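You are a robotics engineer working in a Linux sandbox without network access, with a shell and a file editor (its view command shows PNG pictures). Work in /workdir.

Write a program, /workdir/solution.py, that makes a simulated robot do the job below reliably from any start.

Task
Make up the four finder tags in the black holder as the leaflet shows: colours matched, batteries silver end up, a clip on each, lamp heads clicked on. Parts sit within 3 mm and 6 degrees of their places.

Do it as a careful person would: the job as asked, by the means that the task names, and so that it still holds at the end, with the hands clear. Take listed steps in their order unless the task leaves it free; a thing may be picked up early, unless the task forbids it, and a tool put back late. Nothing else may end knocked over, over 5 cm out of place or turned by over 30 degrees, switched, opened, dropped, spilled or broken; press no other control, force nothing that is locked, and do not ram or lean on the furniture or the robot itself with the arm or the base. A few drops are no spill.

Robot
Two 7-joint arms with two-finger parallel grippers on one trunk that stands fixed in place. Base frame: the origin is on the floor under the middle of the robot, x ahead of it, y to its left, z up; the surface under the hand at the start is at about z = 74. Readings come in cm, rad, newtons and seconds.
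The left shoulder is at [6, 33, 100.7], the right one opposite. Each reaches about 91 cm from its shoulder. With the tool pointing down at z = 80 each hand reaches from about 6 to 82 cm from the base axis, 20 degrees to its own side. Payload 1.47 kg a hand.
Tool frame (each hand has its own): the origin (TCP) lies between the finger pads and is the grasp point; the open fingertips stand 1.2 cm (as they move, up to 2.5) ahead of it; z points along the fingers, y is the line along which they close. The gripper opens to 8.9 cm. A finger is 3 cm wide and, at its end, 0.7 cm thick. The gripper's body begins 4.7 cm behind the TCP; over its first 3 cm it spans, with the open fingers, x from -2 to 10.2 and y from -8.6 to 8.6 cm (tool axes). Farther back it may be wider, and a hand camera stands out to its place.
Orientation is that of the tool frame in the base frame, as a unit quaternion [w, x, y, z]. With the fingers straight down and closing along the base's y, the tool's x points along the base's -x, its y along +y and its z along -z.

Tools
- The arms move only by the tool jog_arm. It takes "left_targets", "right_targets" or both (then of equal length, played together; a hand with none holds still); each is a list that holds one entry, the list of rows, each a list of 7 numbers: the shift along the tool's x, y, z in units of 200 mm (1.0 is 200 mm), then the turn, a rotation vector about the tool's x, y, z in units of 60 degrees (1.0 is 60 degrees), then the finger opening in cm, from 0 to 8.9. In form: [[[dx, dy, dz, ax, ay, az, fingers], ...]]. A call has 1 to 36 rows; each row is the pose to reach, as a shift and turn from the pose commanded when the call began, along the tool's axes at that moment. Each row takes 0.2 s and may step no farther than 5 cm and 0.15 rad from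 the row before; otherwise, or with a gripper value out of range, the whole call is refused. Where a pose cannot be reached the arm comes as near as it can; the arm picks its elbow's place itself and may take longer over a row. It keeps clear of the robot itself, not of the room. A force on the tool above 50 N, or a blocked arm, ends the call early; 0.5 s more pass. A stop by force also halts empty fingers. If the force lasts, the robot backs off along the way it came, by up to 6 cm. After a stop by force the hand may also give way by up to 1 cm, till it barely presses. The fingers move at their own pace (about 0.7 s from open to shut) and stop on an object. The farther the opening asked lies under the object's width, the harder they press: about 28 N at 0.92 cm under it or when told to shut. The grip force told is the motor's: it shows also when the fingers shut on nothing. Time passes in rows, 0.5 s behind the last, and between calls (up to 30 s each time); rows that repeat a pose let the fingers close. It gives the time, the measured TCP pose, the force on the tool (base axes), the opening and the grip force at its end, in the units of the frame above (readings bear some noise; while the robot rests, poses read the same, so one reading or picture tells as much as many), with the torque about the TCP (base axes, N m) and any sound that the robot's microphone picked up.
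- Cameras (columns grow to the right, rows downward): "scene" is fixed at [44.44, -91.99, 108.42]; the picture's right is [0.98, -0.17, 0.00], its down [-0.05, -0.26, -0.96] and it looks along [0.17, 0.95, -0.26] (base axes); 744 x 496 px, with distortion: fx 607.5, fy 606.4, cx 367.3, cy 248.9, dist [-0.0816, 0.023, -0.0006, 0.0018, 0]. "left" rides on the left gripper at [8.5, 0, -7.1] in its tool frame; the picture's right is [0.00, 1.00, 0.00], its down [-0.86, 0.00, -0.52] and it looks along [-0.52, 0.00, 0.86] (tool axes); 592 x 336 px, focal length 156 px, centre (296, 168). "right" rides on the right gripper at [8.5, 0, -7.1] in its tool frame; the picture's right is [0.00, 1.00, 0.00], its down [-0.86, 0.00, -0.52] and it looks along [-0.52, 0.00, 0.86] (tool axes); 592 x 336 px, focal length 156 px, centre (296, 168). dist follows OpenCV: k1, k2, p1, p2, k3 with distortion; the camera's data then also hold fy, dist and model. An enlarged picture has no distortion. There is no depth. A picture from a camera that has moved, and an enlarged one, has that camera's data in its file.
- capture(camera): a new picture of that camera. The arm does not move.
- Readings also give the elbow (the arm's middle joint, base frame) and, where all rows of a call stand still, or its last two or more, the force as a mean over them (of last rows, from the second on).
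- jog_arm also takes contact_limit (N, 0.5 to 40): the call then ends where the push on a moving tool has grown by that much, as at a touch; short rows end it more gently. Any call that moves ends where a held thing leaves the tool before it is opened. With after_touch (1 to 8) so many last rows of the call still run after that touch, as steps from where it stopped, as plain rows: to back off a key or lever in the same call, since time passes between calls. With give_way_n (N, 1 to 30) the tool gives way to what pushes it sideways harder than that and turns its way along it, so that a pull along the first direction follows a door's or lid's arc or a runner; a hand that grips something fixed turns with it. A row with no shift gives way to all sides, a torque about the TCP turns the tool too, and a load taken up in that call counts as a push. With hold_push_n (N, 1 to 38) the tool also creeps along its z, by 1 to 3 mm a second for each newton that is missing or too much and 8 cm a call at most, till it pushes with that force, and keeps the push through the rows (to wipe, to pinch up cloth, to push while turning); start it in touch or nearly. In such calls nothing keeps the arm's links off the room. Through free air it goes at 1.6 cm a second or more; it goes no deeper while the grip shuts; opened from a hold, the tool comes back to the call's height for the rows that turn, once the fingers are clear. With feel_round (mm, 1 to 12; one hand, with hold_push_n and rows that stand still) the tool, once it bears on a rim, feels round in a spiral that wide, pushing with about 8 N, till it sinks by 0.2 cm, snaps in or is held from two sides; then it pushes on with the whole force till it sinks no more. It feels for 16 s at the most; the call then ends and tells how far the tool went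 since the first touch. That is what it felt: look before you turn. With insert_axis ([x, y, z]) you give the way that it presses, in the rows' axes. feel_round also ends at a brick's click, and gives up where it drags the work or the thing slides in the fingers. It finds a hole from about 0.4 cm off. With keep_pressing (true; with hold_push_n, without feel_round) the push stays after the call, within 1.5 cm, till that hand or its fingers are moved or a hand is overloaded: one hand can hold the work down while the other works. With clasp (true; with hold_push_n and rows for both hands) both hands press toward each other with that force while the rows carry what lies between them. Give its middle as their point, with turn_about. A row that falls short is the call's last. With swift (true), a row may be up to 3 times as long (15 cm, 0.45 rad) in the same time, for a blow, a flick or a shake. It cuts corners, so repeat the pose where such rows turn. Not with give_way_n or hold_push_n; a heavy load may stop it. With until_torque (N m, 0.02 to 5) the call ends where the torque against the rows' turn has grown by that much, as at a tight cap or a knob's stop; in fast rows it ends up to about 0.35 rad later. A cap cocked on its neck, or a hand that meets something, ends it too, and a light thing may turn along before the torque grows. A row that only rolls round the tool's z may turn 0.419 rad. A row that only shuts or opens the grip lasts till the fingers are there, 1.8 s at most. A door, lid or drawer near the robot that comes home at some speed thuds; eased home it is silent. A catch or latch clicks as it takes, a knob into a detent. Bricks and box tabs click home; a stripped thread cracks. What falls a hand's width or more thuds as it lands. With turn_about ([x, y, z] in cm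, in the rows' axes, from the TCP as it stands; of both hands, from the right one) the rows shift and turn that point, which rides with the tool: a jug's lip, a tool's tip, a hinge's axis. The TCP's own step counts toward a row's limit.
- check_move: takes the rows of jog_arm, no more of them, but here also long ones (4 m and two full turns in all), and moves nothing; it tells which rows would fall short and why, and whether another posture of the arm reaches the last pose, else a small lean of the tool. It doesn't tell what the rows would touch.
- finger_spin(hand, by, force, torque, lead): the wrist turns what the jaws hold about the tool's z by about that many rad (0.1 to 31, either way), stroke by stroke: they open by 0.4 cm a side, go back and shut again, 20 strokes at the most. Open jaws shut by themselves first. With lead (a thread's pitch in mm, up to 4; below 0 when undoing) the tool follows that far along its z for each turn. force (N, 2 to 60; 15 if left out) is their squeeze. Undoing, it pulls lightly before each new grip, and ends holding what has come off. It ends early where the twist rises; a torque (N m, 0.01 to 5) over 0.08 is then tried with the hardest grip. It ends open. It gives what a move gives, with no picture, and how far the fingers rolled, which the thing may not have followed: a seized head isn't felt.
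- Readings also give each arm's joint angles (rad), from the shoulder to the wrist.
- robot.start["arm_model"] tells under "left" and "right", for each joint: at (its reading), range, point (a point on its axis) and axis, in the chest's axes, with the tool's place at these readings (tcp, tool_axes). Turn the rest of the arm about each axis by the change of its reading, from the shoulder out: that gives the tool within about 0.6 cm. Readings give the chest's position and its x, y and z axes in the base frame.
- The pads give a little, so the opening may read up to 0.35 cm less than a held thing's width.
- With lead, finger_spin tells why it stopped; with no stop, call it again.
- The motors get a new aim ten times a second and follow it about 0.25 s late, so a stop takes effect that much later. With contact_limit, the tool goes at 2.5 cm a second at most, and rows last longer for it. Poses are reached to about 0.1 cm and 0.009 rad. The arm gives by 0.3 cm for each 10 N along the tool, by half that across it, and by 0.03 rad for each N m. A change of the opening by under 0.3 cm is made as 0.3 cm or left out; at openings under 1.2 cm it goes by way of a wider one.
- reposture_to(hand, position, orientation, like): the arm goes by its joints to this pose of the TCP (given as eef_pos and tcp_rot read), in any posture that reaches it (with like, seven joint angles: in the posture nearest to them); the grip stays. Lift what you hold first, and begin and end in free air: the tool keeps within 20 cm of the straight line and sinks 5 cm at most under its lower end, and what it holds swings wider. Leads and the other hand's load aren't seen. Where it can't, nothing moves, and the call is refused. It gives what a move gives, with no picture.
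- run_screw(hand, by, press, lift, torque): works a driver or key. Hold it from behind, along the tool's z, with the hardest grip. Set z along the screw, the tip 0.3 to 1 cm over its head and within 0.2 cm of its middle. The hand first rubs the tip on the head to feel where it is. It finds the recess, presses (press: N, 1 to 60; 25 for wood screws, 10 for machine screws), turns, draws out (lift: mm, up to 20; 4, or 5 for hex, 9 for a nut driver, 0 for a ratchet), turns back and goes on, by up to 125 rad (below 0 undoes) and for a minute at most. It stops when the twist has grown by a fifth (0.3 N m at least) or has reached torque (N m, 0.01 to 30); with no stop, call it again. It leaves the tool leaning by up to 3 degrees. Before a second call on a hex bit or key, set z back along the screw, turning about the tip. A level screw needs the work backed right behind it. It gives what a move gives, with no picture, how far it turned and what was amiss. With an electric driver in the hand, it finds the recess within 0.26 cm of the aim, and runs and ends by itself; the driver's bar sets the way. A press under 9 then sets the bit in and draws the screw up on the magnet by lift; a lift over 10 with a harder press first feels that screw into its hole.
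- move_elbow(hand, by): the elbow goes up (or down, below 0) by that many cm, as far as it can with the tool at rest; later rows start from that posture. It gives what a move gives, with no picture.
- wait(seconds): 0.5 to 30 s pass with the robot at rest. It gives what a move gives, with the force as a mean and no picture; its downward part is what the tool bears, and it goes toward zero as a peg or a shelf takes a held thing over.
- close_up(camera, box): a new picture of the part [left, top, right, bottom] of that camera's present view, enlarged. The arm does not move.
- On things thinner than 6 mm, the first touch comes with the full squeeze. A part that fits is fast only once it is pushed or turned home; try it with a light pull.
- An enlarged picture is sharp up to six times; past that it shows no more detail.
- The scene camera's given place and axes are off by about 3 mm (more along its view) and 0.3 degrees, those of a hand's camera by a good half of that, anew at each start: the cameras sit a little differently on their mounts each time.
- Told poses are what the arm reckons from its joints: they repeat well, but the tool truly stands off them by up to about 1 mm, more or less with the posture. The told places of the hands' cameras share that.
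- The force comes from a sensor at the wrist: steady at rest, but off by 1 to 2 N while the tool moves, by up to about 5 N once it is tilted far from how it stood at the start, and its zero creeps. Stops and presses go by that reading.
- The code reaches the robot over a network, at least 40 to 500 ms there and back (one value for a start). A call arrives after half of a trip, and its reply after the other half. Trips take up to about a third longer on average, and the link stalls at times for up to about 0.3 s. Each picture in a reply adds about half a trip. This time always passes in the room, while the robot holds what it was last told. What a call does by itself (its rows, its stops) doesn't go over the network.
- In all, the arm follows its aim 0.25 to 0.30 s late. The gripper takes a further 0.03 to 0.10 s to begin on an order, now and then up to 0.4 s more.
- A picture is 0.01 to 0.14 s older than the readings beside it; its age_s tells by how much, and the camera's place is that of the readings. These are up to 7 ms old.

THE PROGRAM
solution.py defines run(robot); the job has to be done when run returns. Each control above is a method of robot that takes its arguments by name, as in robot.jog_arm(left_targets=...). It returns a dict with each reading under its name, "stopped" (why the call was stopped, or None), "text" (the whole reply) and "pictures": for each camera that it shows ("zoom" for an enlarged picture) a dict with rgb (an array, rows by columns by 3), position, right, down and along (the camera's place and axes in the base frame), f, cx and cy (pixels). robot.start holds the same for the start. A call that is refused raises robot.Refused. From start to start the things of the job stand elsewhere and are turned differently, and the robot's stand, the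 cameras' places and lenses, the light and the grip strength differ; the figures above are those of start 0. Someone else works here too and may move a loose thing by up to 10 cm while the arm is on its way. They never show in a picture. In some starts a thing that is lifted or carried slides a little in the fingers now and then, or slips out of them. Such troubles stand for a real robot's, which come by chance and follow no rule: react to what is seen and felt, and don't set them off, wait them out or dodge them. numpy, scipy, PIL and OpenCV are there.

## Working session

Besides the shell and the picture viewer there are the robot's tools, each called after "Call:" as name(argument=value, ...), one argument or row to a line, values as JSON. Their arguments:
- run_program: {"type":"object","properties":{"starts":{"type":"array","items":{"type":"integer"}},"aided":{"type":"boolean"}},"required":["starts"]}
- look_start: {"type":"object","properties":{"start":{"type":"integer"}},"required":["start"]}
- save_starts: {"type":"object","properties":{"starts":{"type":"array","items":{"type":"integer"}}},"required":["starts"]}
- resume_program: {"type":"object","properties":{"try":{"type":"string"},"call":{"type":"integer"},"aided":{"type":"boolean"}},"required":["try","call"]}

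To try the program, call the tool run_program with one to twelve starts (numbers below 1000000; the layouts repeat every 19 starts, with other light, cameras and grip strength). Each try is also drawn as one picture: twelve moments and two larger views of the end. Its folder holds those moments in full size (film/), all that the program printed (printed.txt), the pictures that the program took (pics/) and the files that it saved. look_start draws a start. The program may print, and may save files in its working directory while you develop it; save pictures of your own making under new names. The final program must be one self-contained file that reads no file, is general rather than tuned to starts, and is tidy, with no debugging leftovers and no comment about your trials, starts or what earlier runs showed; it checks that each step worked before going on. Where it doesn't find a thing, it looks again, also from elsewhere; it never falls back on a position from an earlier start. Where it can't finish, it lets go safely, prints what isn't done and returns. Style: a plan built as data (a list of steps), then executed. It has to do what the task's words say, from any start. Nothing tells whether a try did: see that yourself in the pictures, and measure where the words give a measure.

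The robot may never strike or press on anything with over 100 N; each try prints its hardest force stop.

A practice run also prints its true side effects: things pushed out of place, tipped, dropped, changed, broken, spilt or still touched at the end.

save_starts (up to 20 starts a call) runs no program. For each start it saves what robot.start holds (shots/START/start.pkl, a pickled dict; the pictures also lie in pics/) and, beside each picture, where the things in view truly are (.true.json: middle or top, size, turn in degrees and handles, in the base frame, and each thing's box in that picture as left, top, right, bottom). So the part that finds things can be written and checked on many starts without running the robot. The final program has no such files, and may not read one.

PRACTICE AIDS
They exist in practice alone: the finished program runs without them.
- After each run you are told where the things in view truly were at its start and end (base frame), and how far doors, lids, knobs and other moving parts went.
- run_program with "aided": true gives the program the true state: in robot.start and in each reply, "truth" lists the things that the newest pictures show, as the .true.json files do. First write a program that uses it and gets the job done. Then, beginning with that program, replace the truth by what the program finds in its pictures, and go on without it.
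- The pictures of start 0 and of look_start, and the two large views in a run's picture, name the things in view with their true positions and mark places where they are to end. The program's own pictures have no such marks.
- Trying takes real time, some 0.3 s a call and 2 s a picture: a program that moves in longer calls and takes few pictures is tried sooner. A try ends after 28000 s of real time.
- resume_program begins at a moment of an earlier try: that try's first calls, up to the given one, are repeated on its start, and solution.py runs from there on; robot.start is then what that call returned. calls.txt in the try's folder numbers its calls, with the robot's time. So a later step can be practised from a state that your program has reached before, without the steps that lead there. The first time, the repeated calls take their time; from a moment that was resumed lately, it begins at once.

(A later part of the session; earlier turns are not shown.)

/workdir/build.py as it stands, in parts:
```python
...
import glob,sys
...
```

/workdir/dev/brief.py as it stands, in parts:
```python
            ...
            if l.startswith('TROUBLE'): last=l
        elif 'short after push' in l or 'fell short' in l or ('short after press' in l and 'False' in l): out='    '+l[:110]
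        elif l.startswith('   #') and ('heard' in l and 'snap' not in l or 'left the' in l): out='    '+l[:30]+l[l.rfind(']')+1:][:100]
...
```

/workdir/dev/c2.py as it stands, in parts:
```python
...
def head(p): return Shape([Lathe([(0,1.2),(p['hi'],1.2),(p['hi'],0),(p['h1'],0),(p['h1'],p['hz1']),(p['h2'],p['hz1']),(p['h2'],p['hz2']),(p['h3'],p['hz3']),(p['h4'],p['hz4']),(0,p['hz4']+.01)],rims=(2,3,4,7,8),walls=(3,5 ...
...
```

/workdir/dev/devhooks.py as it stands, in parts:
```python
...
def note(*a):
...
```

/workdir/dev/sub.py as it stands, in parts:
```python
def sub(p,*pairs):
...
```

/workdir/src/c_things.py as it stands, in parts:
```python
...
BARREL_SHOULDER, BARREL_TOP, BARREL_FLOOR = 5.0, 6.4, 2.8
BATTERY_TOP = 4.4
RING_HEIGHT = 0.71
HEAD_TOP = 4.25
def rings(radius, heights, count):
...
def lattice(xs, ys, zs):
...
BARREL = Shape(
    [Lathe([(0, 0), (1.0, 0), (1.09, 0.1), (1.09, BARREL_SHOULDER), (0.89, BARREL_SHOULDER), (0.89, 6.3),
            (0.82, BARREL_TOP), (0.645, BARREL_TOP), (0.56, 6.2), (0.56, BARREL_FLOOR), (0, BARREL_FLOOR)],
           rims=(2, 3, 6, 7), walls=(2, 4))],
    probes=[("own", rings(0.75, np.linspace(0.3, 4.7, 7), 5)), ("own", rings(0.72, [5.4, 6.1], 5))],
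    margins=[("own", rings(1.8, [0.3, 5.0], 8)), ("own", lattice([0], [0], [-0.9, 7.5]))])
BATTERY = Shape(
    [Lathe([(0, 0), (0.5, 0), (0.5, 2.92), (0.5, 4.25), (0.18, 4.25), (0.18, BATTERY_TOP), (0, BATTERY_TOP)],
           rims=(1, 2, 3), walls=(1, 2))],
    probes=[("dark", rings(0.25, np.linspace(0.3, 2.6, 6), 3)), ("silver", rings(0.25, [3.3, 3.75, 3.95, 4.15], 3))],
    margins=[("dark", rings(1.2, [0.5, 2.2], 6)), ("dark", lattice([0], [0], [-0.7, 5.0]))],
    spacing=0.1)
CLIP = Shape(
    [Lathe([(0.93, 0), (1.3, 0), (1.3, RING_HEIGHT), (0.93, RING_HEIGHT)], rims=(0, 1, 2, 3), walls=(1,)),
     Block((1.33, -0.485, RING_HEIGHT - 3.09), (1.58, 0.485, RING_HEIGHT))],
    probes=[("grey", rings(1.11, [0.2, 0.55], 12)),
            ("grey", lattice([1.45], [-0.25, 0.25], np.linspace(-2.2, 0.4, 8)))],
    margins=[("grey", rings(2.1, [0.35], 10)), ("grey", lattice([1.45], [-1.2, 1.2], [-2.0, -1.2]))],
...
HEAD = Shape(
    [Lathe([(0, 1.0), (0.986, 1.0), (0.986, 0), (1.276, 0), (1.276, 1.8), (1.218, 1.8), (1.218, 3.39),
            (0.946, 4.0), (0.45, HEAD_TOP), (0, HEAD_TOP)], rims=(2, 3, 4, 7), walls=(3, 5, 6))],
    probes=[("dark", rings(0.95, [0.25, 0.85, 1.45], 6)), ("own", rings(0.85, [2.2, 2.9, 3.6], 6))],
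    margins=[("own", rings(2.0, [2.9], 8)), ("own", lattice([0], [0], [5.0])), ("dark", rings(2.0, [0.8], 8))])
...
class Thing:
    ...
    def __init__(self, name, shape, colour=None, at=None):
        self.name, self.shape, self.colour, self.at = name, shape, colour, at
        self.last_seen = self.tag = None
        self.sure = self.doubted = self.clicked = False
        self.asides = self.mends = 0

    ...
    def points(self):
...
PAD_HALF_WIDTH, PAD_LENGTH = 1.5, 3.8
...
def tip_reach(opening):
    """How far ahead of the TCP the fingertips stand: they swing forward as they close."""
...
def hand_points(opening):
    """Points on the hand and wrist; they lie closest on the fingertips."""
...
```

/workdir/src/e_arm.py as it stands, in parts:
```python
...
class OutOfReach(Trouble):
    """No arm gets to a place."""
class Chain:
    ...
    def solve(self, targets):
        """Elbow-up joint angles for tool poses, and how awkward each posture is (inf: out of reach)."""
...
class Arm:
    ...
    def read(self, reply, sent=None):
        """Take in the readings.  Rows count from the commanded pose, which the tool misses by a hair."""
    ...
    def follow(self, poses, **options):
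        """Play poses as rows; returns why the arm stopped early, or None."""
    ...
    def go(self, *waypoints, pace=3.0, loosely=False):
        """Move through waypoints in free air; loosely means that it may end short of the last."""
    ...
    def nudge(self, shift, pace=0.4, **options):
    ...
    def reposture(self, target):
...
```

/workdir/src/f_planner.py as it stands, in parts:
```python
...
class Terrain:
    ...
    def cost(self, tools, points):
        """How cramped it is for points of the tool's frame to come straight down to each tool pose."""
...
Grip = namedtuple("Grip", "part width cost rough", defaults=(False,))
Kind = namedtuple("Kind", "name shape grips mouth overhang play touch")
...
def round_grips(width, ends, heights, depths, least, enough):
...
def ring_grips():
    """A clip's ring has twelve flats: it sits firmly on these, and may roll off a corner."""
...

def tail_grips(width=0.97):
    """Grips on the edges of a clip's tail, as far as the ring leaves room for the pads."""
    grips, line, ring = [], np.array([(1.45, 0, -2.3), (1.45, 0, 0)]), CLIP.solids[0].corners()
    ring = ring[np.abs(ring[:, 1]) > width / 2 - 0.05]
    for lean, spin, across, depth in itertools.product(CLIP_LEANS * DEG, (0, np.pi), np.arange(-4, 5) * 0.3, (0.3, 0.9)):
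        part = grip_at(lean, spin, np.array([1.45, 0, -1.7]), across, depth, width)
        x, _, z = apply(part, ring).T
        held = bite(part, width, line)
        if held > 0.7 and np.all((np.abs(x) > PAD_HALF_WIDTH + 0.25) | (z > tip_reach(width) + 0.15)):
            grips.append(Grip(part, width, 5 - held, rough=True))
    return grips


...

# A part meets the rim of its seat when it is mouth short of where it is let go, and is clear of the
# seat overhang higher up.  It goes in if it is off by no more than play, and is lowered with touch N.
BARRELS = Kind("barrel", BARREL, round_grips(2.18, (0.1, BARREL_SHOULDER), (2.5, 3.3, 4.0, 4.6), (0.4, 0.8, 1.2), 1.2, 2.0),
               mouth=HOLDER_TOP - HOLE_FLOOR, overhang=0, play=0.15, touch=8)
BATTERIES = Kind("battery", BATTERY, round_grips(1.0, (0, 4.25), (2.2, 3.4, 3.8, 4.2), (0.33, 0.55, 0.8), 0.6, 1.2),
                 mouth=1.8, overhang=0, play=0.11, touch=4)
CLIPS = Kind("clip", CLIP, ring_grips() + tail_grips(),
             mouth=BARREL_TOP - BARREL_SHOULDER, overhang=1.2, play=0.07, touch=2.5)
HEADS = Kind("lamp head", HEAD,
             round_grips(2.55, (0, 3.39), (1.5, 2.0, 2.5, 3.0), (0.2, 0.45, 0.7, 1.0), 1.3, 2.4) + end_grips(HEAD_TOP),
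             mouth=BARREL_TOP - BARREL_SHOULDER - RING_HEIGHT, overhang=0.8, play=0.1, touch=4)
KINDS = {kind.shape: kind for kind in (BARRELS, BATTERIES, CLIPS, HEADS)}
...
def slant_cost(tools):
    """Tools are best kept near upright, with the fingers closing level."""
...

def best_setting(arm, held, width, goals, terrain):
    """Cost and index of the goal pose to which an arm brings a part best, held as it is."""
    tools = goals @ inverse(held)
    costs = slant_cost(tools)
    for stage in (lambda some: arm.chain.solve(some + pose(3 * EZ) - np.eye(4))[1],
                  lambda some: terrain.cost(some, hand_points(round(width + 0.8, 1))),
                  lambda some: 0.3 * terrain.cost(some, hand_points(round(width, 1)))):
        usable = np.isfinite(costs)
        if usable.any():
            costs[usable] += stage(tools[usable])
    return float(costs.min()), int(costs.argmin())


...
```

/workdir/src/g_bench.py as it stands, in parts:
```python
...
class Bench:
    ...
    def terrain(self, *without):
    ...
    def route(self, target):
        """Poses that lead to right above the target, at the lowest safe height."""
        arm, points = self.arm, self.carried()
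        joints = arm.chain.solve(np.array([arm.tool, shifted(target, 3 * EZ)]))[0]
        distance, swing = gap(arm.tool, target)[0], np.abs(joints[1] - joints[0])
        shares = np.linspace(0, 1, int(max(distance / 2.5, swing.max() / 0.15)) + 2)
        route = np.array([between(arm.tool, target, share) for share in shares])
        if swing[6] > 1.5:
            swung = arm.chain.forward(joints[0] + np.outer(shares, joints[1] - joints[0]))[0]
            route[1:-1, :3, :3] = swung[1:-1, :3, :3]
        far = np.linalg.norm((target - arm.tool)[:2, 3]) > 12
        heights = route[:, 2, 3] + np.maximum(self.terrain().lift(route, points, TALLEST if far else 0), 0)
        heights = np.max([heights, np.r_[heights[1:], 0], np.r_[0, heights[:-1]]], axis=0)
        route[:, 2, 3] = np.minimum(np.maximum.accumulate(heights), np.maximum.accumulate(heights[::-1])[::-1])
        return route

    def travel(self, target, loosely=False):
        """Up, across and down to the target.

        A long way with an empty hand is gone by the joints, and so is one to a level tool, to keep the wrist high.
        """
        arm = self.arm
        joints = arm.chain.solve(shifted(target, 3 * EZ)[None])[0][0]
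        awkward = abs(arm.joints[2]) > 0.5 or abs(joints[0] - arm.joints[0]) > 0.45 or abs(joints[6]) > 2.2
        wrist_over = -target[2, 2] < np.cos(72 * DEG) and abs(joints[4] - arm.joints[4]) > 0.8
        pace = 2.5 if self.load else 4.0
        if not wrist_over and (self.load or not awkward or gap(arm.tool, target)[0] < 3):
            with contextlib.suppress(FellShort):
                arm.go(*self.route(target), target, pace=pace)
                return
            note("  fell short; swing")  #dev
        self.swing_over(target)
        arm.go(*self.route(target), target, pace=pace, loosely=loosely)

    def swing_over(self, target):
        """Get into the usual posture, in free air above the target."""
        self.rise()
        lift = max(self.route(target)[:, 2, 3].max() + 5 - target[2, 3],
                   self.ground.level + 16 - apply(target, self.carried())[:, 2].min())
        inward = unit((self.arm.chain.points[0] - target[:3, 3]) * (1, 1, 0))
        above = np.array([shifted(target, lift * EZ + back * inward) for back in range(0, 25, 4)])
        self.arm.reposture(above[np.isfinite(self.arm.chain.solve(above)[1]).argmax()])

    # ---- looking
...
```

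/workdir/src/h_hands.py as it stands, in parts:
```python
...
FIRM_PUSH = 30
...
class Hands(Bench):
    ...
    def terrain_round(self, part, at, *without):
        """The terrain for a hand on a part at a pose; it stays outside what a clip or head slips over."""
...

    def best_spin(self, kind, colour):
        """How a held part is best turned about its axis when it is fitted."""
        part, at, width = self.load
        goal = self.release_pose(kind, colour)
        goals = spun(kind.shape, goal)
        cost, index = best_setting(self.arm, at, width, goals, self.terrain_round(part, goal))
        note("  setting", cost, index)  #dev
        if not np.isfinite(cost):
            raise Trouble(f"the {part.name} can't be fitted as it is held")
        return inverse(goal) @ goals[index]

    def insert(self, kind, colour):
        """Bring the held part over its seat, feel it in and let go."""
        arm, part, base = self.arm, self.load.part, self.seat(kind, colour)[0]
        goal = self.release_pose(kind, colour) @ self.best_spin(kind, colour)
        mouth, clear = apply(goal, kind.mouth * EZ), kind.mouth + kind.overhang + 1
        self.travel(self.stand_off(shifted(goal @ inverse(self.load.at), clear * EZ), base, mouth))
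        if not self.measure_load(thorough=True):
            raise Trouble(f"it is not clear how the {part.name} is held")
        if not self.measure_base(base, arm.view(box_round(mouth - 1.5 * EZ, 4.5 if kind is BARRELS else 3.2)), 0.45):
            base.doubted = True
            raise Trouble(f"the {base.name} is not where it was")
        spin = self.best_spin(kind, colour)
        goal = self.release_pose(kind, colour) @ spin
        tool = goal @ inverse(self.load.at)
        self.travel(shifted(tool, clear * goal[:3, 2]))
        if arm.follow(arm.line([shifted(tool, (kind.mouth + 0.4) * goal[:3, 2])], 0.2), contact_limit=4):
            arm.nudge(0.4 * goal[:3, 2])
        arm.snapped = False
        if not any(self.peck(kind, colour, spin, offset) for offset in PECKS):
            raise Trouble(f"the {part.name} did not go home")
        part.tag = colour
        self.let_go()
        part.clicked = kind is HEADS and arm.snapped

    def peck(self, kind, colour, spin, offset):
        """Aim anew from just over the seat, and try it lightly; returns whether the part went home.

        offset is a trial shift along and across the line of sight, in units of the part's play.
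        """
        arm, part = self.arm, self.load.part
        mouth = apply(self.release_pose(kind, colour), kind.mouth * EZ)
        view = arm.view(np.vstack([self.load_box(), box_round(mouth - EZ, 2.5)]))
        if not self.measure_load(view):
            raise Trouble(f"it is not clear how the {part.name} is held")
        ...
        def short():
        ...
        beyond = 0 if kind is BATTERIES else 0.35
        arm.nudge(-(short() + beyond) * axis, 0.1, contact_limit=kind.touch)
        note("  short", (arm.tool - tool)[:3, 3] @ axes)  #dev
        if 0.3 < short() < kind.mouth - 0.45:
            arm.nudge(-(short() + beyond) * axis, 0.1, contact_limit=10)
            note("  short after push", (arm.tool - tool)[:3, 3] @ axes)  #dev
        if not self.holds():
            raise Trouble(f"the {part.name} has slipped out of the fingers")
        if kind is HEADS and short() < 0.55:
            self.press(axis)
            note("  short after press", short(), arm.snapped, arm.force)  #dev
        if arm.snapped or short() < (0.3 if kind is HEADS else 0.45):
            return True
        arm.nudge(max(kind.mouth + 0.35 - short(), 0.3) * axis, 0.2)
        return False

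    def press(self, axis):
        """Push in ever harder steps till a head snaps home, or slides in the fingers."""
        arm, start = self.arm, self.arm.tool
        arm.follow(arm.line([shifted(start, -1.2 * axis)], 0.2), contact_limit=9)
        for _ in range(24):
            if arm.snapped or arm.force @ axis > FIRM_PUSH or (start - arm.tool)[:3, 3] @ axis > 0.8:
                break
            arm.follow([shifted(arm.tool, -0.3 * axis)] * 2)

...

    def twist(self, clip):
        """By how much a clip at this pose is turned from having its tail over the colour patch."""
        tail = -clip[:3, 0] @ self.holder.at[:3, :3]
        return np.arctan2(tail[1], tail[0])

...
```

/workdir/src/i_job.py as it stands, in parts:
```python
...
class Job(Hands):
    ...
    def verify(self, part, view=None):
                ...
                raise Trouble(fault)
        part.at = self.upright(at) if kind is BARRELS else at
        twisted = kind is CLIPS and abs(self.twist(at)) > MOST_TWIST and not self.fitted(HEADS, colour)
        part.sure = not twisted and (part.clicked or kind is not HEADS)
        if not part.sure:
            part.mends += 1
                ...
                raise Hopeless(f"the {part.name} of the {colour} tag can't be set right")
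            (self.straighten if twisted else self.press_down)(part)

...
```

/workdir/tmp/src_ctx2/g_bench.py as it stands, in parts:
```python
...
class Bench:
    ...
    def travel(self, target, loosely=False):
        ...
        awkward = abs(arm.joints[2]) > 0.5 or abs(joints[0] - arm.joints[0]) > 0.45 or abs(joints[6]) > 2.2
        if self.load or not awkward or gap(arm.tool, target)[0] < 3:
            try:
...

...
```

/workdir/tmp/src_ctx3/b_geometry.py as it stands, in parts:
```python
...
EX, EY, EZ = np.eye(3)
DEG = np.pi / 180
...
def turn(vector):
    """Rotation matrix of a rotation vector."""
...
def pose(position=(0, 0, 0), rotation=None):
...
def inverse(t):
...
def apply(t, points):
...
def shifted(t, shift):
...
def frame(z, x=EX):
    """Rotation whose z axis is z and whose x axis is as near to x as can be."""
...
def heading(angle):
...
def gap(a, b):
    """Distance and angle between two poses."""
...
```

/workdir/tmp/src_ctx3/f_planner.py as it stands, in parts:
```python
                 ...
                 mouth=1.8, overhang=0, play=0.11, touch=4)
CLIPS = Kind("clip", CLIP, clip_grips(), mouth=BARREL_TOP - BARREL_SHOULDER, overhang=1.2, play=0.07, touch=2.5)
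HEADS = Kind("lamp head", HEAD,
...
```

View /workdir/tmp/show.png

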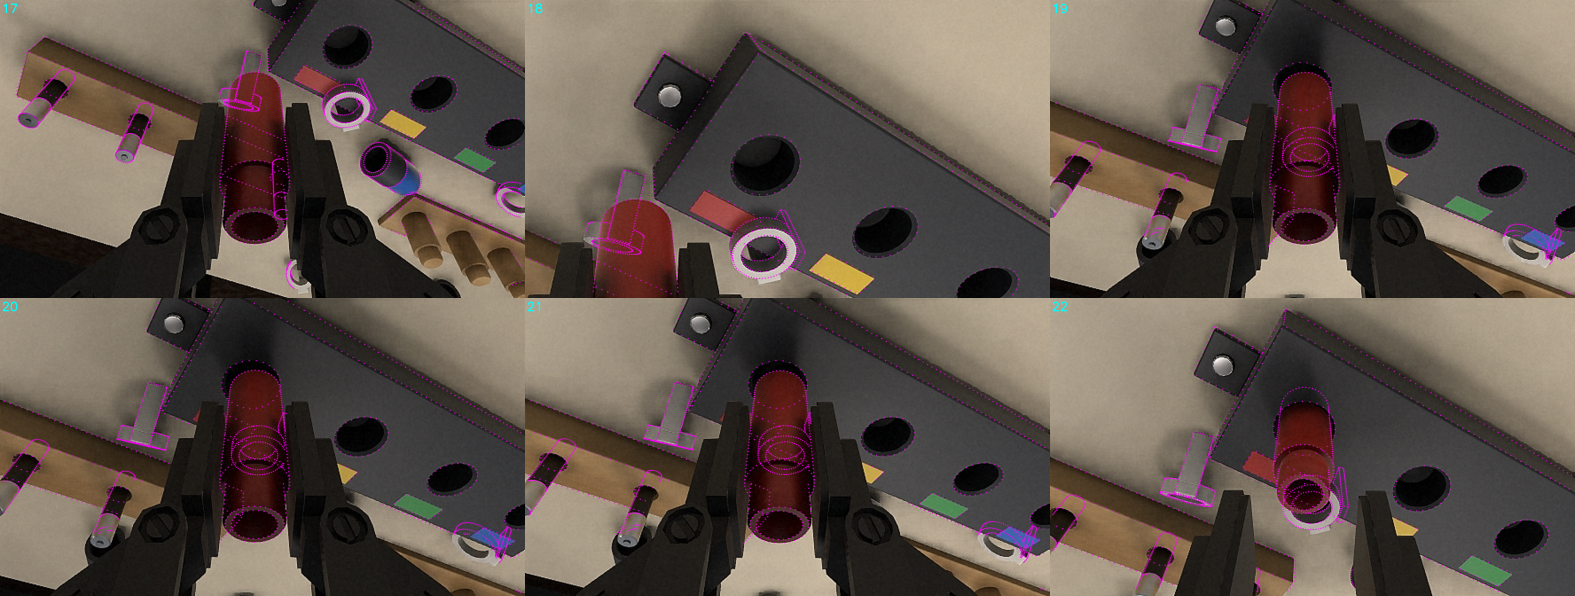

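```bash
cd /workdir && python - <<'E'
exec(open('dev/sub.py').read())
s=open('src/f_planner.py').read()
a=s.index('def tail_grips'); b=s.index('# A part meets the rim')
s=s[:a]+'''def pinches(closing, width, faces):
    """Grips on two flat faces of a clip, given by points midway between them, where the rest leaves room."""
    anchor, grips = faces.mean(axis=0), []
    rest = CLIP.points[np.abs((CLIP.points - anchor) @ closing) > width / 2 + 0.02]
    for angle, side in itertools.product(np.arange(0, 360, 15) * DEG, (1, -1)):
        rotation = frame(side * closing)[:, [1, 2, 0]] @ turn(EY * angle)
        (x, _, z), (rest_x, _, rest_z) = ((faces - anchor) @ rotation).T, ((rest - anchor) @ rotation).T
        for across in np.arange(-7, 8) * 0.3:
            on_pads = np.abs(x - across) < PAD_HALF_WIDTH - 0.12
            deepest = rest_z[np.abs(rest_x - across) < PAD_HALF_WIDTH + 0.25].min(initial=z.max()) - 0.15
            for tip in np.arange(deepest, z.min(), -0.35):
                held = np.mean(on_pads & (z < tip - 0.2))
                if held > 0.12:
                    tool = pose(anchor + rotation @ (across, 0, tip - tip_reach(width)), rotation)
                    grips.append(Grip(inverse(tool), width, 5 - 3 * min(held, 0.4), rough=True))
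    return grips


def clip_grips():
    return (ring_grips() + pinches(EZ, RING_HEIGHT, rings(1.11, [RING_HEIGHT / 2], 48))
            + pinches(EY, 0.97, lattice([1.45], [0], np.linspace(-2.3, 0.6, 30))))


def end_grips(length, depth):
    """Grips from end to end, to free a lying part that has no room at its sides."""
    rotation = np.column_stack([-EY, EZ, -EX])
    tools = [pose(length / 2 * EZ - rotation @ (across, 0, tip_reach(length) - depth), rotation)
             for across in (-0.7, 0, 0.7)]
    return [Grip(inverse(tool), length, 4, rough=True) for tool in tools]


'''+s[b:]
open('src/f_planner.py','w').write(s)
sub('src/f_planner.py',
('''BARRELS = Kind("barrel", BARREL, round_grips(2.18, (0.1, BARREL_SHOULDER), (2.5, 3.3, 4.0, 4.6), (0.4, 0.8, 1.2), 1.2, 2.0),
''','''BARRELS = Kind("barrel", BARREL, end_grips(BARREL_TOP, 0.7)
               + round_grips(2.18, (0.1, BARREL_SHOULDER), (2.5, 3.3, 4.0, 4.6), (0.4, 0.8, 1.2), 1.2, 2.0),
'''),
('''BATTERIES = Kind("battery", BATTERY, round_grips(1.0, (0, 4.25), (2.2, 3.4, 3.8, 4.2), (0.33, 0.55, 0.8), 0.6, 1.2),
''','''BATTERIES = Kind("battery", BATTERY, end_grips(BATTERY_TOP, 0.33)
                 + round_grips(1.0, (0, 4.25), (2.2, 3.4, 3.8, 4.2), (0.33, 0.55, 0.8), 0.6, 1.2),
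'''),
('ring_grips() + tail_grips(),\n             mouth=','clip_grips(), mouth='),
('''HEADS = Kind("lamp head", HEAD,
             round_grips(2.55, (0, 3.39), (1.5, 2.0, 2.5, 3.0), (0.2, 0.45, 0.7, 1.0), 1.3, 2.4) + end_grips(HEAD_TOP),
''','''HEADS = Kind("lamp head", HEAD, end_grips(HEAD_TOP, 0.7)
             + round_grips(2.55, (0, 3.39), (1.5, 2.0, 2.5, 3.0), (0.2, 0.45, 0.7, 1.0), 1.3, 2.4),
'''),
('''def best_setting(arm, held, width, goals, terrain):
    """Cost and index of the goal pose to which an arm brings a part best, held as it is."""
    tools = goals @ inverse(held)
    costs = slant_cost(tools)
''','''def best_setting(arm, held, width, goals, terrain, inertia=0.0):
    """Cost and index of the goal pose to which an arm brings a part best, held as it is.

    inertia is the cost of turning the tool by a rad from how it stands.
    """
    tools = goals @ inverse(held)
    costs = slant_cost(tools)
    if inertia:
        costs += inertia * np.array([gap(tool, arm.tool)[1] for tool in tools])
'''))
sub('src/g_bench.py',
("if swing[6] > 1.5:","if swing[6] > 1.5 or swing[4] > 0.8:"),
('''        """Up, across and down to the target.

        A long way with an empty hand is gone by the joints, and so is one to a level tool, to keep the wrist high.
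        """
''','''        """Up, across and down to the target.  A long way with an empty hand is gone by the joints."""
'''),
("""        wrist_over = -target[2, 2] < np.cos(72 * DEG) and abs(joints[4] - arm.joints[4]) > 0.8
""",""),
("if not wrist_over and (self.load or not awkward or gap(arm.tool, target)[0] < 3):","if self.load or not awkward or gap(arm.tool, target)[0] < 3:"),
("""        above = np.array([shifted(target, lift * EZ + back * inward) for back in range(0, 25, 4)])
        self.arm.reposture(above[np.isfinite(self.arm.chain.solve(above)[1]).argmax()])
""","""        for more in (0, 7, 14):
            above = np.array([shifted(target, (lift + more) * EZ + back * inward) for back in range(0, 25, 4)])
            with contextlib.suppress(self.robot.Refused):
                self.arm.reposture(above[np.isfinite(self.arm.chain.solve(above)[1]).argmax()])
                return
            note("  swing refused")  #dev
"""))
sub('src/h_hands.py',
("    def best_spin(self, kind, colour):","    def best_spin(self, kind, colour, inertia):"),
("goals, self.terrain_round(part, goal))\n        note","goals, self.terrain_round(part, goal), inertia)\n        note"),
("@ self.best_spin(kind, colour)","@ self.best_spin(kind, colour, 0.1)"),
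("spin = self.best_spin(kind, colour)","spin = self.best_spin(kind, colour, 1.5)"),
("        arm.snapped = False\n        if not any(","        if not any("),
("        part.clicked = kind is HEADS and arm.snapped\n",""),
("returns whether the part went home.","returns whether the part went in."),
('did not go home','did not go in'),
("""        if kind is HEADS and short() < 0.55:
            self.press(axis)
            note("  short after press", short(), arm.snapped, arm.force)  #dev
        if arm.snapped or short() < (0.3 if kind is HEADS else 0.45):
""","""        if short() < (0.35 if kind is HEADS else 0.45):
"""))
s=open('src/h_hands.py').read()
a=s.index('    def press(self, axis)'); b=s.index('    def twist(')
s=s[:a]+'''    def click(self, head):
        """Press a head from above with the shut fingertips, ever harder till it snaps home."""
        arm, top = self.arm, apply(head.at, HEAD_TOP * EZ)
        tools = np.array([pose(top + (tip_reach(0) + 0.8) * EZ, frame(-EZ, heading(angle)))
                          for angle in np.arange(0, 360, 30) * DEG])
        costs = arm.chain.solve(tools)[1] + self.terrain().cost(tools, hand_points(0))
        if not np.isfinite(costs.min()):
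            raise OutOfReach(f"the {head.name} can't be pressed from above")
        arm.width, arm.snapped = 0, False
        self.travel(tools[costs.argmin()])
        unloaded = arm.force[2]
        arm.nudge(-1.6 * EZ, 0.15, contact_limit=3)
        for _ in range(20):
            head.clicked = arm.snapped or arm.force[2] - unloaded > FIRM_PUSH
            if head.clicked or arm.tool[2, 3] - tip_reach(0) < top[2] - 0.8:
                break
            arm.follow([shifted(arm.tool, -0.35 * EZ)] * 2)
        note("  pressed down", arm.snapped, arm.force, arm.tool[:3, 3] - top)  #dev
        arm.go(shifted(arm.tool, 6 * EZ), pace=1.0, loosely=True)

'''+s[b:]
open('src/h_hands.py','w').write(s)
sub('src/i_job.py',("self.press_down","self.click"))
sub('dev/brief.py',("or ('short after press' in l and 'False' in l)","or 'pressed down False' in l or 'refused' in l"))
E
export OMP_NUM_THREADS=1; time python -c "
exec(open('dev/lib.py').read()); print(len(CLIPS.grips),sum(g.rough for g in CLIPS.grips))"; python dev/t16.py 016_start1:110 016_start1:16 > tmp/o1 & python dev/t16.py 016_start10:115 016_start9:16 > tmp/o2; wait; grep -v ' lamp [a-z] ' tmp/o1 tmp/o2
```

```text
4562 2546
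tmp/o1:016_start1:110 clip ASIDE clip g r 4.8 a180 t12 rough | ASIDE clip g r 4.1 a57 t33 | ASIDE clip b r 8.2 a180 t24 rough | ASIDE clip b r 4.1 a57 t33 11s
tmp/o1:016_start1:16 clip ASIDE clip g r 4.7 a180 t9 rough | ASIDE clip g r 3.9 a57 t33 | ASIDE clip b r 7.6 a102 t8 | ASIDE clip b l 4.4 a57 t33 17s
tmp/o2:016_start10:115 clip ASIDE clip b r 9.1 a180 t1 tight rough | b r 5.7 a57 t33 3s
tmp/o2:016_start9:16 barr XX red | ASIDE clip b r 10.6 a45 t2 rough | ASIDE clip r l 4.0 a0 t0 | XX red 12s
real	0m1.348s
user	0m1.208s
sys	0m0.075s
Traceback (most recent call last):
  File "/workdir/dev/t16.py", line 30, in <module>
    j.survey=lambda s:None; sim(j,a)
                            ~~~^^^^^
  File "/workdir/dev/t16.py", line 13, in sim
    m,fits=(m,False) if m else j.choose(kind,c,patient)
                               ~~~~~~~~^^^^^^^^^^^^^^^^
  File "<string>", line 1920, in choose
  File "<string>", line 1627, in release_pose
AttributeError: 'NoneType' object has no attribute 'at'
```

```bash
cd /workdir && python build.py dev
```

```text
dev 2273 lines
```

Call:
run_program(
  starts=[20,29,17,18],
  aided=true,
)

```text
start 20: the program ran to its end; ended at 814 s after 523 calls; force stops 0; side effects: none; picture: runs/017_start20/film.png
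truly, at the start (base frame, cm): tag barrel middle [67.2, -1.9, 77.2], turned -130.0 degrees; battery middle [61.1, 18.3, 76.7], turned -90.0 degrees; parcel clip middle [66.5, 2.7, 75.2], turned 27.0 degrees; tag barrel middle [64.4, 8.0, 77.2], turned -5.0 degrees; battery middle [61.1, 13.1, 76.7], turned -90.0 degrees; parcel clip middle [46.6, 0.8, 74.4], turned 28.0 degrees; tag barrel middle [63.6, 27.8, 77.2], turned 99.0 degrees; battery middle [61.1, 7.9, 76.7], turned -90.0 degrees; parcel clip middle [52.3, -23.9, 74.4], turned -144.0 degrees; tag barrel middle [48.8, -13.7, 77.2], turned 130.0 degrees; battery middle [61.1, 2.7, 76.7], turned -90.0 degrees; parcel clip middle [63.5, -14.4, 75.7], turned 43.0 degrees; lamp head middle [54.4, 2.4, 75.3], turned -28.0 degrees; lamp head middle [71.0, -22.6, 75.3], turned -40.0 degrees; lamp head middle [52.0, -6.4, 75.3], turned 119.0 degrees; lamp head middle [63.3, -6.8, 75.3], turned -139.0 degrees
truly, at the end (base frame, cm): tag barrel middle [72.1, 5.3, 77.8], turned -130.0 degrees; battery middle [72.1, -13.3, 79.6], turned -90.0 degrees; parcel clip middle [71.9, -13.2, 78.7], turned -89.0 degrees; tag barrel middle [72.1, -0.9, 77.8], turned -7.0 degrees; battery middle [72.1, -7.1, 79.6], turned -83.0 degrees; parcel clip middle [72.0, 5.3, 78.7], turned -89.0 degrees; tag barrel middle [72.1, -7.0, 77.8], turned 113.0 degrees; parcel clip middle [71.9, -0.8, 78.7], turned -89.0 degrees; tag barrel middle [72.1, -13.2, 77.8], turned 131.0 degrees; battery middle [72.1, -0.8, 79.6], turned -119.0 degrees; parcel clip middle [71.9, -7.0, 78.7], turned -89.0 degrees; lamp head middle [72.1, 5.3, 82.6], turned -149.0 degrees; lamp head middle [71.0, -22.6, 75.3], turned -40.0 degrees; lamp head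 middle [52.0, -6.4, 75.3], turned 119.0 degrees; lamp head middle [63.3, -6.8, 75.3], turned -139.0 degrees; white plug middle [48.6, 43.0, 74.5], turned -180.0 degrees
the red lamp head can't be pressed from above; trying again
the red lamp head can't be pressed from above; trying again
the red lamp head can't be pressed from above; trying again
the red lamp head can't be pressed from above; trying again
the red lamp head of the red tag can't be set right
Not done: lamp head of the red tag, lamp head of the yellow tag, lamp head of the green tag, lamp head of the blue tag
cut by the dev guard

start 29: the program ran to its end; ended at 614 s after 379 calls; force stops 0; side effects: none; picture: runs/017_start29/film.png
truly, at the start (base frame, cm): tag barrel middle [42.7, 25.4, 77.2], turned -136.0 degrees; battery middle [51.1, 18.3, 76.7], turned -90.0 degrees; parcel clip middle [59.7, -16.2, 75.2], turned -63.0 degrees; tag barrel middle [39.8, 6.6, 77.2], turned 121.0 degrees; battery middle [51.1, 13.1, 76.7], turned -90.0 degrees; parcel clip middle [40.0, -11.7, 74.4], turned -26.0 degrees; tag barrel middle [58.1, 19.4, 77.2], turned 155.0 degrees; battery middle [51.1, 7.9, 76.7], turned -90.0 degrees; parcel clip middle [41.7, -18.2, 74.4], turned 60.0 degrees; tag barrel middle [47.1, 11.4, 77.2], turned 132.0 degrees; battery middle [51.1, 2.7, 76.7], turned -90.0 degrees; parcel clip middle [61.3, -28.0, 74.4], turned 82.0 degrees; lamp head middle [42.6, -4.1, 75.3], turned 49.0 degrees; lamp head middle [49.9, -5.6, 75.3], turned -46.0 degrees; lamp head middle [34.7, -3.4, 75.3], turned -143.0 degrees; lamp head middle [68.7, -25.1, 75.3], turned -135.0 degrees
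truly, at the end (base frame, cm): tag barrel middle [62.1, 5.4, 77.8], turned -125.0 degrees; battery middle [62.2, -13.3, 79.6], turned -126.0 degrees; parcel clip middle [59.4, -16.3, 75.4], turned -76.0 degrees; tag barrel middle [62.0, -0.8, 77.8], turned 127.0 degrees; parcel clip middle [62.0, 5.4, 78.7], turned -90.0 degrees; tag barrel middle [62.1, -7.1, 77.8], turned 151.0 degrees; battery middle [62.0, -0.9, 79.6], turned -80.0 degrees; parcel clip middle [61.9, -0.8, 78.7], turned -89.0 degrees; tag barrel middle [62.1, -13.2, 77.8], turned 119.0 degrees; battery middle [62.2, 5.4, 79.6], turned -70.0 degrees; parcel clip middle [61.9, -7.1, 78.7], turned -91.0 degrees; lamp head middle [42.6, -4.1, 75.3], turned 49.0 degrees; lamp head middle [49.9, -5.6, 75.3], turned -46.0 degrees; lamp head middle [34.7, -3.4, 75.3], turned -143.0 degrees; lamp head middle [68.7, -25.1, 75.3], turned -135.0 degrees; white plug middle [38.6, 43.0, 74.5], turned -180.0 degrees
there is no way to take a clip for the blue tag; trying again
there is no way to take a clip for the blue tag; trying again
there is no way to take a clip for the blue tag; trying again
there is no way to put the clip down; trying again
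there is no way to put the clip down; trying again
there is no way to put the clip down; trying again
there is no way to put the clip down; trying again
there is no way to put the clip down
Not done: lamp head of the red tag, lamp head of the yellow tag, lamp head of the green tag, clip of the blue tag, lamp head of the blue tag
cut by the dev guard

start 17: the program ran to its end; ended at 919 s after 615 calls; force stops 0; side effects: none; picture: runs/017_start17/film.png
truly, at the start (base frame, cm): tag barrel middle [47.5, -13.3, 77.2], turned -178.0 degrees; battery middle [46.1, 8.3, 76.7], turned -90.0 degrees; parcel clip middle [38.3, -36.8, 74.4], turned 94.0 degrees; tag barrel middle [55.5, 14.1, 77.2], turned -121.0 degrees; battery middle [46.1, 3.1, 76.7], turned -90.0 degrees; parcel clip middle [47.7, -39.1, 74.6], turned -162.0 degrees; tag barrel middle [37.1, -5.6, 77.2], turned -87.0 degrees; battery middle [46.1, -2.1, 76.7], turned -90.0 degrees; parcel clip middle [50.7, -9.3, 75.2], turned -34.0 degrees; tag barrel middle [48.1, -17.6, 77.2], turned 41.0 degrees; battery middle [46.1, -7.3, 76.7], turned -90.0 degrees; parcel clip middle [37.6, -14.4, 74.4], turned -31.0 degrees; lamp head middle [33.4, -31.8, 75.3], turned -43.0 degrees; lamp head middle [31.3, -40.6, 75.3], turned -44.0 degrees; lamp head middle [35.6, 4.7, 75.3], turned 124.0 degrees; lamp head middle [41.6, -25.6, 75.3], turned 51.0 degrees
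truly, at the end (base frame, cm): tag barrel middle [57.1, -4.7, 77.8], turned -179.0 degrees; parcel clip middle [56.9, -17.1, 78.7], turned -89.0 degrees; tag barrel middle [57.1, -10.8, 77.8], turned -120.0 degrees; battery middle [57.1, -17.0, 79.6], turned -92.0 degrees; parcel clip middle [56.9, -10.8, 78.7], turned -90.0 degrees; tag barrel middle [57.1, -17.1, 77.8], turned -88.0 degrees; battery middle [57.2, -4.6, 79.6], turned -114.0 degrees; parcel clip middle [56.9, -23.2, 78.7], turned -89.0 degrees; tag barrel middle [57.0, -23.3, 77.8], turned 41.0 degrees; battery middle [57.1, -10.8, 79.6], turned -75.0 degrees; parcel clip middle [56.9, -4.6, 78.7], turned -89.0 degrees; lamp head middle [57.1, -4.7, 82.5], turned 120.0 degrees; lamp head middle [57.1, -10.8, 82.6], turned 176.0 degrees; lamp head middle [57.1, -17.1, 82.5], turned 73.0 degrees; lamp head middle [57.1, -23.2, 82.6], turned -118.0 degrees; white plug middle [33.6, 33.0, 74.5], turned -180.0 degrees
the green lamp head has been moved; trying again
All four tags are made up.

start 18: the program ran to its end; ended at 917 s after 550 calls; force stops 0; side effects: none; picture: runs/017_start18/film.png
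truly, at the start (base frame, cm): tag barrel middle [42.2, 0.0, 77.2], turned 102.0 degrees; battery middle [56.1, 8.3, 76.7], turned -90.0 degrees; parcel clip middle [45.5, -18.6, 74.4], turned -178.0 degrees; tag barrel middle [73.7, 11.3, 77.2], turned -77.0 degrees; battery middle [56.1, 3.1, 76.7], turned -90.0 degrees; parcel clip middle [51.0, 5.3, 75.2], turned -169.0 degrees; tag barrel middle [42.8, -25.1, 77.2], turned -8.0 degrees; battery middle [56.1, -2.1, 76.7], turned -90.0 degrees; parcel clip middle [62.6, -35.0, 74.4], turned -55.0 degrees; tag barrel middle [64.7, 3.3, 77.2], turned -165.0 degrees; battery middle [56.1, -7.3, 76.7], turned -90.0 degrees; parcel clip middle [58.5, -15.5, 74.4], turned 176.0 degrees; lamp head middle [45.6, -6.8, 75.3], turned 146.0 degrees; lamp head middle [52.1, -13.4, 75.3], turned 73.0 degrees; lamp head middle [48.3, -31.3, 75.3], turned -80.0 degrees; lamp head middle [44.4, -39.6, 75.3], turned 121.0 degrees
truly, at the end (base frame, cm): tag barrel middle [67.1, -4.6, 77.8], turned 101.0 degrees; parcel clip middle [66.9, -10.8, 78.7], turned -89.0 degrees; tag barrel middle [67.1, -10.9, 77.8], turned -79.0 degrees; parcel clip middle [67.0, -23.2, 78.7], turned -90.0 degrees; tag barrel middle [67.1, -17.0, 77.8], turned -9.0 degrees; parcel clip middle [67.0, -17.0, 78.7], turned -90.0 degrees; tag barrel middle [67.1, -23.2, 77.8], turned -167.0 degrees; parcel clip middle [67.0, -4.6, 78.7], turned -89.0 degrees; lamp head middle [67.1, -4.6, 82.5], turned -90.0 degrees; lamp head middle [67.1, -10.9, 82.6], turned -90.0 degrees; lamp head middle [67.1, -17.0, 82.5], turned -107.0 degrees; lamp head middle [67.1, -23.2, 82.5], turned -90.0 degrees; white plug middle [43.6, 33.0, 74.5], turned -180.0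 degrees; yellow plug middle [51.8, 37.7, 74.6], turned -180.0 degrees; steel roller middle [60.8, -60.0, 76.4], turned 0.0 degrees
the green lamp head has been moved; trying again
All four tags are made up.
```

```bash
cd /workdir; python dev/brief.py $(ls runs | grep ^017) | grep -v ' fit [0-4]\.\|base.*barrel 0.9\|not easy' | cut -c1-150
```

```text
== 017_start17
   v73 load battery 0.85 95.01 [-0.08 -0.01 0.05] [-0.83 -0.40 -0.20] true-est(tool) [0.18 0.06 -0.07] tilt 2 vs 0.9
   v75 load battery 0.86 92.06 [-0.05 0.00 0.07] [0.15 0.48 0.03] true-est(tool) [0.18 0.04 -0.23] tilt 1 vs 1.2
   v81 load battery 0.80 93.56 [-0.06 0.01 0.03] [-0.53 -0.00 -0.14] true-est(tool) [0.18 -0.02 -0.12] tilt 1 vs 0.4
   v83 load battery 0.82 93.51 [-0.08 -0.02 0.11] [-0.40 0.47 -0.10] true-est(tool) [0.29 0.04 -0.27] tilt 1 vs 1.2
M v96 #256 yellow clip r fit 5.51 lean 57 spin 15
M v106 #285 green clip r aside 5.95 lean -33 spin -0
M v121 #333 blue clip l aside 4.05 lean 180 spin 0
M v128 #351 blue clip r fit 9.21 lean -33 spin -55
   v132 load clip 0.79 230.87 [-0.01 0.01 -0.02] [-0.97 0.11 -1.24] true-est(tool) [0.13 -0.01 -0.19] tilt 90 vs 89.9
   v136 peck 2
   v137 peck 3
   v138 verify clip 0.78 [0.00 -0.07 -0.04] 23.84
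   v143 verify clip 0.82 [0.02 0.08 -0.07] -18.44
   v149 verify battery 0.65 [-0.06 0.04 0.39]
   v162 #464 lost green lamp head
   v162 #464 TROUBLE the green lamp head has been moved
   v171 base green barrel 0.85 2.52 [-0.01 0.00 -0.00] [-0.40 0.32]
M v173 #499 yellow yellow lamp head r aside 3.14 lean 90 spin 0
M v189 #548 blue blue lamp head r aside 2.63 lean 90 spin 0
      pressed down False [-4.300 -1.700 33.90] [0.676 -0.008 2.374]
   v209 #615 real seconds 890.673 cpu 163.278
== 017_start18
   v78 load battery 0.82 108.38 [-0.15 -0.00 0.12] [-0.64 -0.21 -0.14] true-est(tool) [0.28 0.08 -0.28] tilt 2 vs 0.9
   v80 load battery 0.84 104.32 [-0.06 0.00 0.08] [0.15 0.33 0.03] true-est(tool) [0.32 0.06 -0.33] tilt 1 vs 0.5
   v81 load battery 0.85 104.44 [-0.01 -0.00 0.02] [0.16 0.11 0.03] true-est(tool) [0.26 0.06 -0.35] tilt 1 vs 0.7
   v81 peck 2
   v82 load battery 0.86 105.25 [-0.00 -0.00 0.00] [0.11 0.09 0.02] true-est(tool) [0.26 0.08 -0.37] tilt 1 vs 0.8
   v82 peck 3
   v103 peck 2
   v114 peck 2
   v115 peck 3
M v116 #337 blue clip r aside 9.44 lean 57 spin -55
   v132 verify battery 0.66 [-0.08 -0.03 0.31]
      pressed down False [-1.700 -0.100 31.90] [0.570 0.154 2.377]
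   v154 #460 lost green lamp head
   v154 #460 TROUBLE the green lamp head has been moved
   v164 peck 2
   v165 peck 3
   v180 #550 real seconds 851.215 cpu 127.379
== 017_start20
   v18 #37 lost clip
   v20 #46 lost clip
   v22 #53 lost clip
   v62 verify battery 0.58 [0.05 -0.04 0.30]
   v67 load battery 0.80 109.77 [-0.36 -0.01 0.43] [-0.84 3.92 -0.13] true-est(tool) [0.38 0.05 -0.39] tilt 2 vs 4.5
   v69 load battery 0.76 106.43 [-0.01 0.00 0.03] [-0.28 0.29 -0.06] true-est(tool) [0.44 0.10 -0.42] tilt 2 vs 0.9
      short after push [-0.121 -0.082 1.286]
   v70 load battery 0.77 106.72 [-0.02 -0.01 0.02] [0.51 0.05 0.10] true-est(tool) [0.44 0.00 -0.51] tilt 2 vs 0.8
   v70 peck 2
   v83 load battery 0.66 76.32 [0.06 -0.00 0.05] [-0.76 3.42 -0.42] true-est(tool) [0.02 0.11 -0.03] tilt 1 vs 3.0
M v109 #300 green clip r aside 7.19 lean 102 spin -55
M v116 #321 green clip l aside 7.36 lean 72 spin -55
M v139 #386 blue clip l aside 4.85 lean 180 spin 0
M v146 #404 blue clip l aside 6.86 lean 72 spin -55
   v162 verify battery 0.66 [-0.09 0.03 0.37]
   v173 peck 2
   v174 load red lamp head 0.66 129.35 [-0.04 0.00 0.09] [-0.01 0.97 -0.11] true-est(tool) [0.09 0.02 -0.18] tilt 1 vs 0.6
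   v174 peck 3
   v175 load red lamp head 0.65 129.35 [-0.01 0.00 0.01] [-0.00 0.00 -0.06] true-est(tool) [0.17 0.02 -0.20] tilt 1 vs 0.3
   v175 peck 4
   v176 load red lamp head 0.64 127.94 [0.00 0.00 0.00] [-0.03 0.15 -0.27] true-est(tool) [0.14 0.02 -0.17] tilt 1 vs 0.4
   v176 peck 5
   v177 load red lamp head 0.64 130.90 [-0.00 -0.00 0.00] [0.01 -0.00 0.13] true-est(tool) [0.12 -0.02 -0.20] tilt 2 vs 0.3
   v177 peck 6
   v178 load red lamp head 0.65 128.32 [-0.00 0.00 0.00] [-0.02 -0.00 -0.18] true-est(tool) [0.22 0.00 -0.14] tilt 2 vs 0.6
   v178 base red barrel 0.89 7.30 [0.00 -0.02 0.00] [0.01 0.07]
   v178 peck 7
   v179 #516 TROUBLE the red lamp head can't be pressed from above
   v183 #516 HOPELESS the red lamp head of the red tag can't be set right
   v183 #524 real seconds 764.533 cpu 144.524
== 017_start29
   v17 load red barrel 0.82 146.39 [-0.01 0.00 0.01] [-0.06 -0.00 -0.00] true-est(tool) [0.21 -0.05 -0.16] tilt 1 vs 0.0
   v19 load red barrel 0.78 145.92 [0.04 -0.00 -0.01] [0.12 0.36 -0.00] true-est(tool) [0.15 0.01 -0.17] tilt 0 vs 0.1
   v25 load yellow barrel 0.74 143.04 [-0.03 0.00 0.03] [-0.13 0.13 -0.00] true-est(tool) [0.15 -0.00 -0.17] tilt 0 vs 0.0
   v27 load yellow barrel 0.74 142.66 [0.03 -0.00 -0.01] [0.04 0.39 -0.00] true-est(tool) [0.07 -0.05 -0.20] tilt 0 vs 0.4
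   v32 load green barrel 0.71 182.49 [0.10 -0.00 0.02] [-0.15 0.09 0.00] true-est(tool) [0.21 -0.06 -0.22] tilt 0 vs 0.0
   v33 load green barrel 0.75 182.35 [0.00 0.00 -0.01] [-0.05 -0.16 -0.00] true-est(tool) [0.20 -0.02 -0.28] tilt 0 vs 0.1
   v35 load green barrel 0.72 182.68 [0.03 -0.00 -0.01] [-0.00 0.25 0.00] true-est(tool) [0.23 0.01 -0.23] tilt 0 vs 0.2
   v40 load blue barrel 0.59 146.72 [0.13 -0.01 0.01] [-0.04 0.16 -0.00] true-est(tool) [0.13 -0.03 -0.18] tilt 0 vs 0.0
   v41 load blue barrel 0.67 137.03 [-0.01 0.01 0.00] [-0.16 -0.15 -0.05] true-est(tool) [0.19 -0.04 -0.19] tilt 0 vs 0.0
   v43 load blue barrel 0.67 137.30 [0.04 0.00 -0.01] [-0.08 0.28 -0.02] true-est(tool) [0.25 -0.06 -0.25] tilt 0 vs 0.1
   v48 load battery 0.70 65.78 [0.07 0.02 0.06] [0.08 -0.05 0.02] true-est(tool) [0.18 -0.07 -0.23] tilt 0 vs 1.5
   v49 load battery 0.70 90.80 [0.05 0.00 -0.00] [0.01 1.61 0.00] true-est(tool) [0.18 -0.06 -0.22] tilt 3 vs 2.3
   v51 load battery 0.73 87.07 [-0.00 0.01 0.01] [-0.42 0.30 -0.11] true-est(tool) [0.11 -0.09 -0.18] tilt 1 vs 0.8
   v52 load battery 0.73 87.84 [-0.00 -0.00 -0.00] [0.09 -0.10 0.02] true-est(tool) [0.18 -0.09 -0.23] tilt 1 vs 0.6
   v52 peck 2
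   v53 load battery 0.69 89.04 [-0.01 -0.00 0.01] [0.08 0.04 0.02] true-est(tool) [0.14 -0.10 -0.19] tilt 1 vs 0.7
   v53 peck 3
   v54 load battery 0.72 87.91 [0.00 -0.00 -0.00] [0.07 -0.01 0.01] true-est(tool) [0.19 -0.10 -0.22] tilt 1 vs 1.2
   v54 peck 4
   v60 load battery 0.66 91.12 [0.04 0.00 0.00] [-0.15 1.58 -0.04] true-est(tool) [0.14 -0.00 -0.17] tilt 3 vs 2.5
   v62 load battery 0.64 87.99 [0.00 0.00 0.00] [-0.02 0.30 -0.00] true-est(tool) [0.25 -0.07 -0.19] tilt 1 vs 0.6
   v67 load battery 0.73 65.74 [0.11 -0.01 0.04] [-0.30 -0.32 -0.09] true-est(tool) [0.17 -0.00 -0.13] tilt 1 vs 2.0
   v68 load battery 0.63 95.95 [0.03 0.01 0.01] [-0.39 1.59 -0.13] true-est(tool) [0.22 -0.06 -0.21] tilt 3 vs 2.3
   v70 load battery 0.64 90.95 [0.00 -0.01 0.01] [0.12 0.62 0.02] true-est(tool) [0.21 -0.03 -0.19] tilt 1 vs 1.1
   v76 load battery 0.77 93.02 [0.02 0.01 0.01] [-0.49 1.41 -0.15] true-est(tool) [0.18 0.00 -0.10] tilt 2 vs 1.9
   v79 load battery 0.68 90.24 [-0.02 -0.00 0.02] [0.00 -0.02 0.00] true-est(tool) [0.13 -0.04 -0.18] tilt 1 vs 0.4
   v79 peck 2
   v104 peck 2
M v107 #311 green clip r fit 5.14 lean -33 spin -0
   v111 load clip 0.67 209.94 [0.14 0.01 0.04] [0.54 0.31 1.43] true-est(tool) [0.24 0.05 -0.00] tilt 43 vs 42.5
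   v115 peck 2
   v116 #339 TROUBLE there is no way to take a clip for the blue tag
M v122 #352 blue clip l aside 17.4 lean 87 spin -90
   v126 load clip 0.55 185.98 [0.11 -0.15 -0.15] [-0.20 -6.48 2.89] true-est(tool) [0.03 -0.10 -0.16] tilt 99 vs 98.7
   v126 #363 TROUBLE there is no way to put the clip down
   v126 #372 HOPELESS there is no way to put the clip down
   v126 #380 real seconds 563.025 cpu 95.852
```

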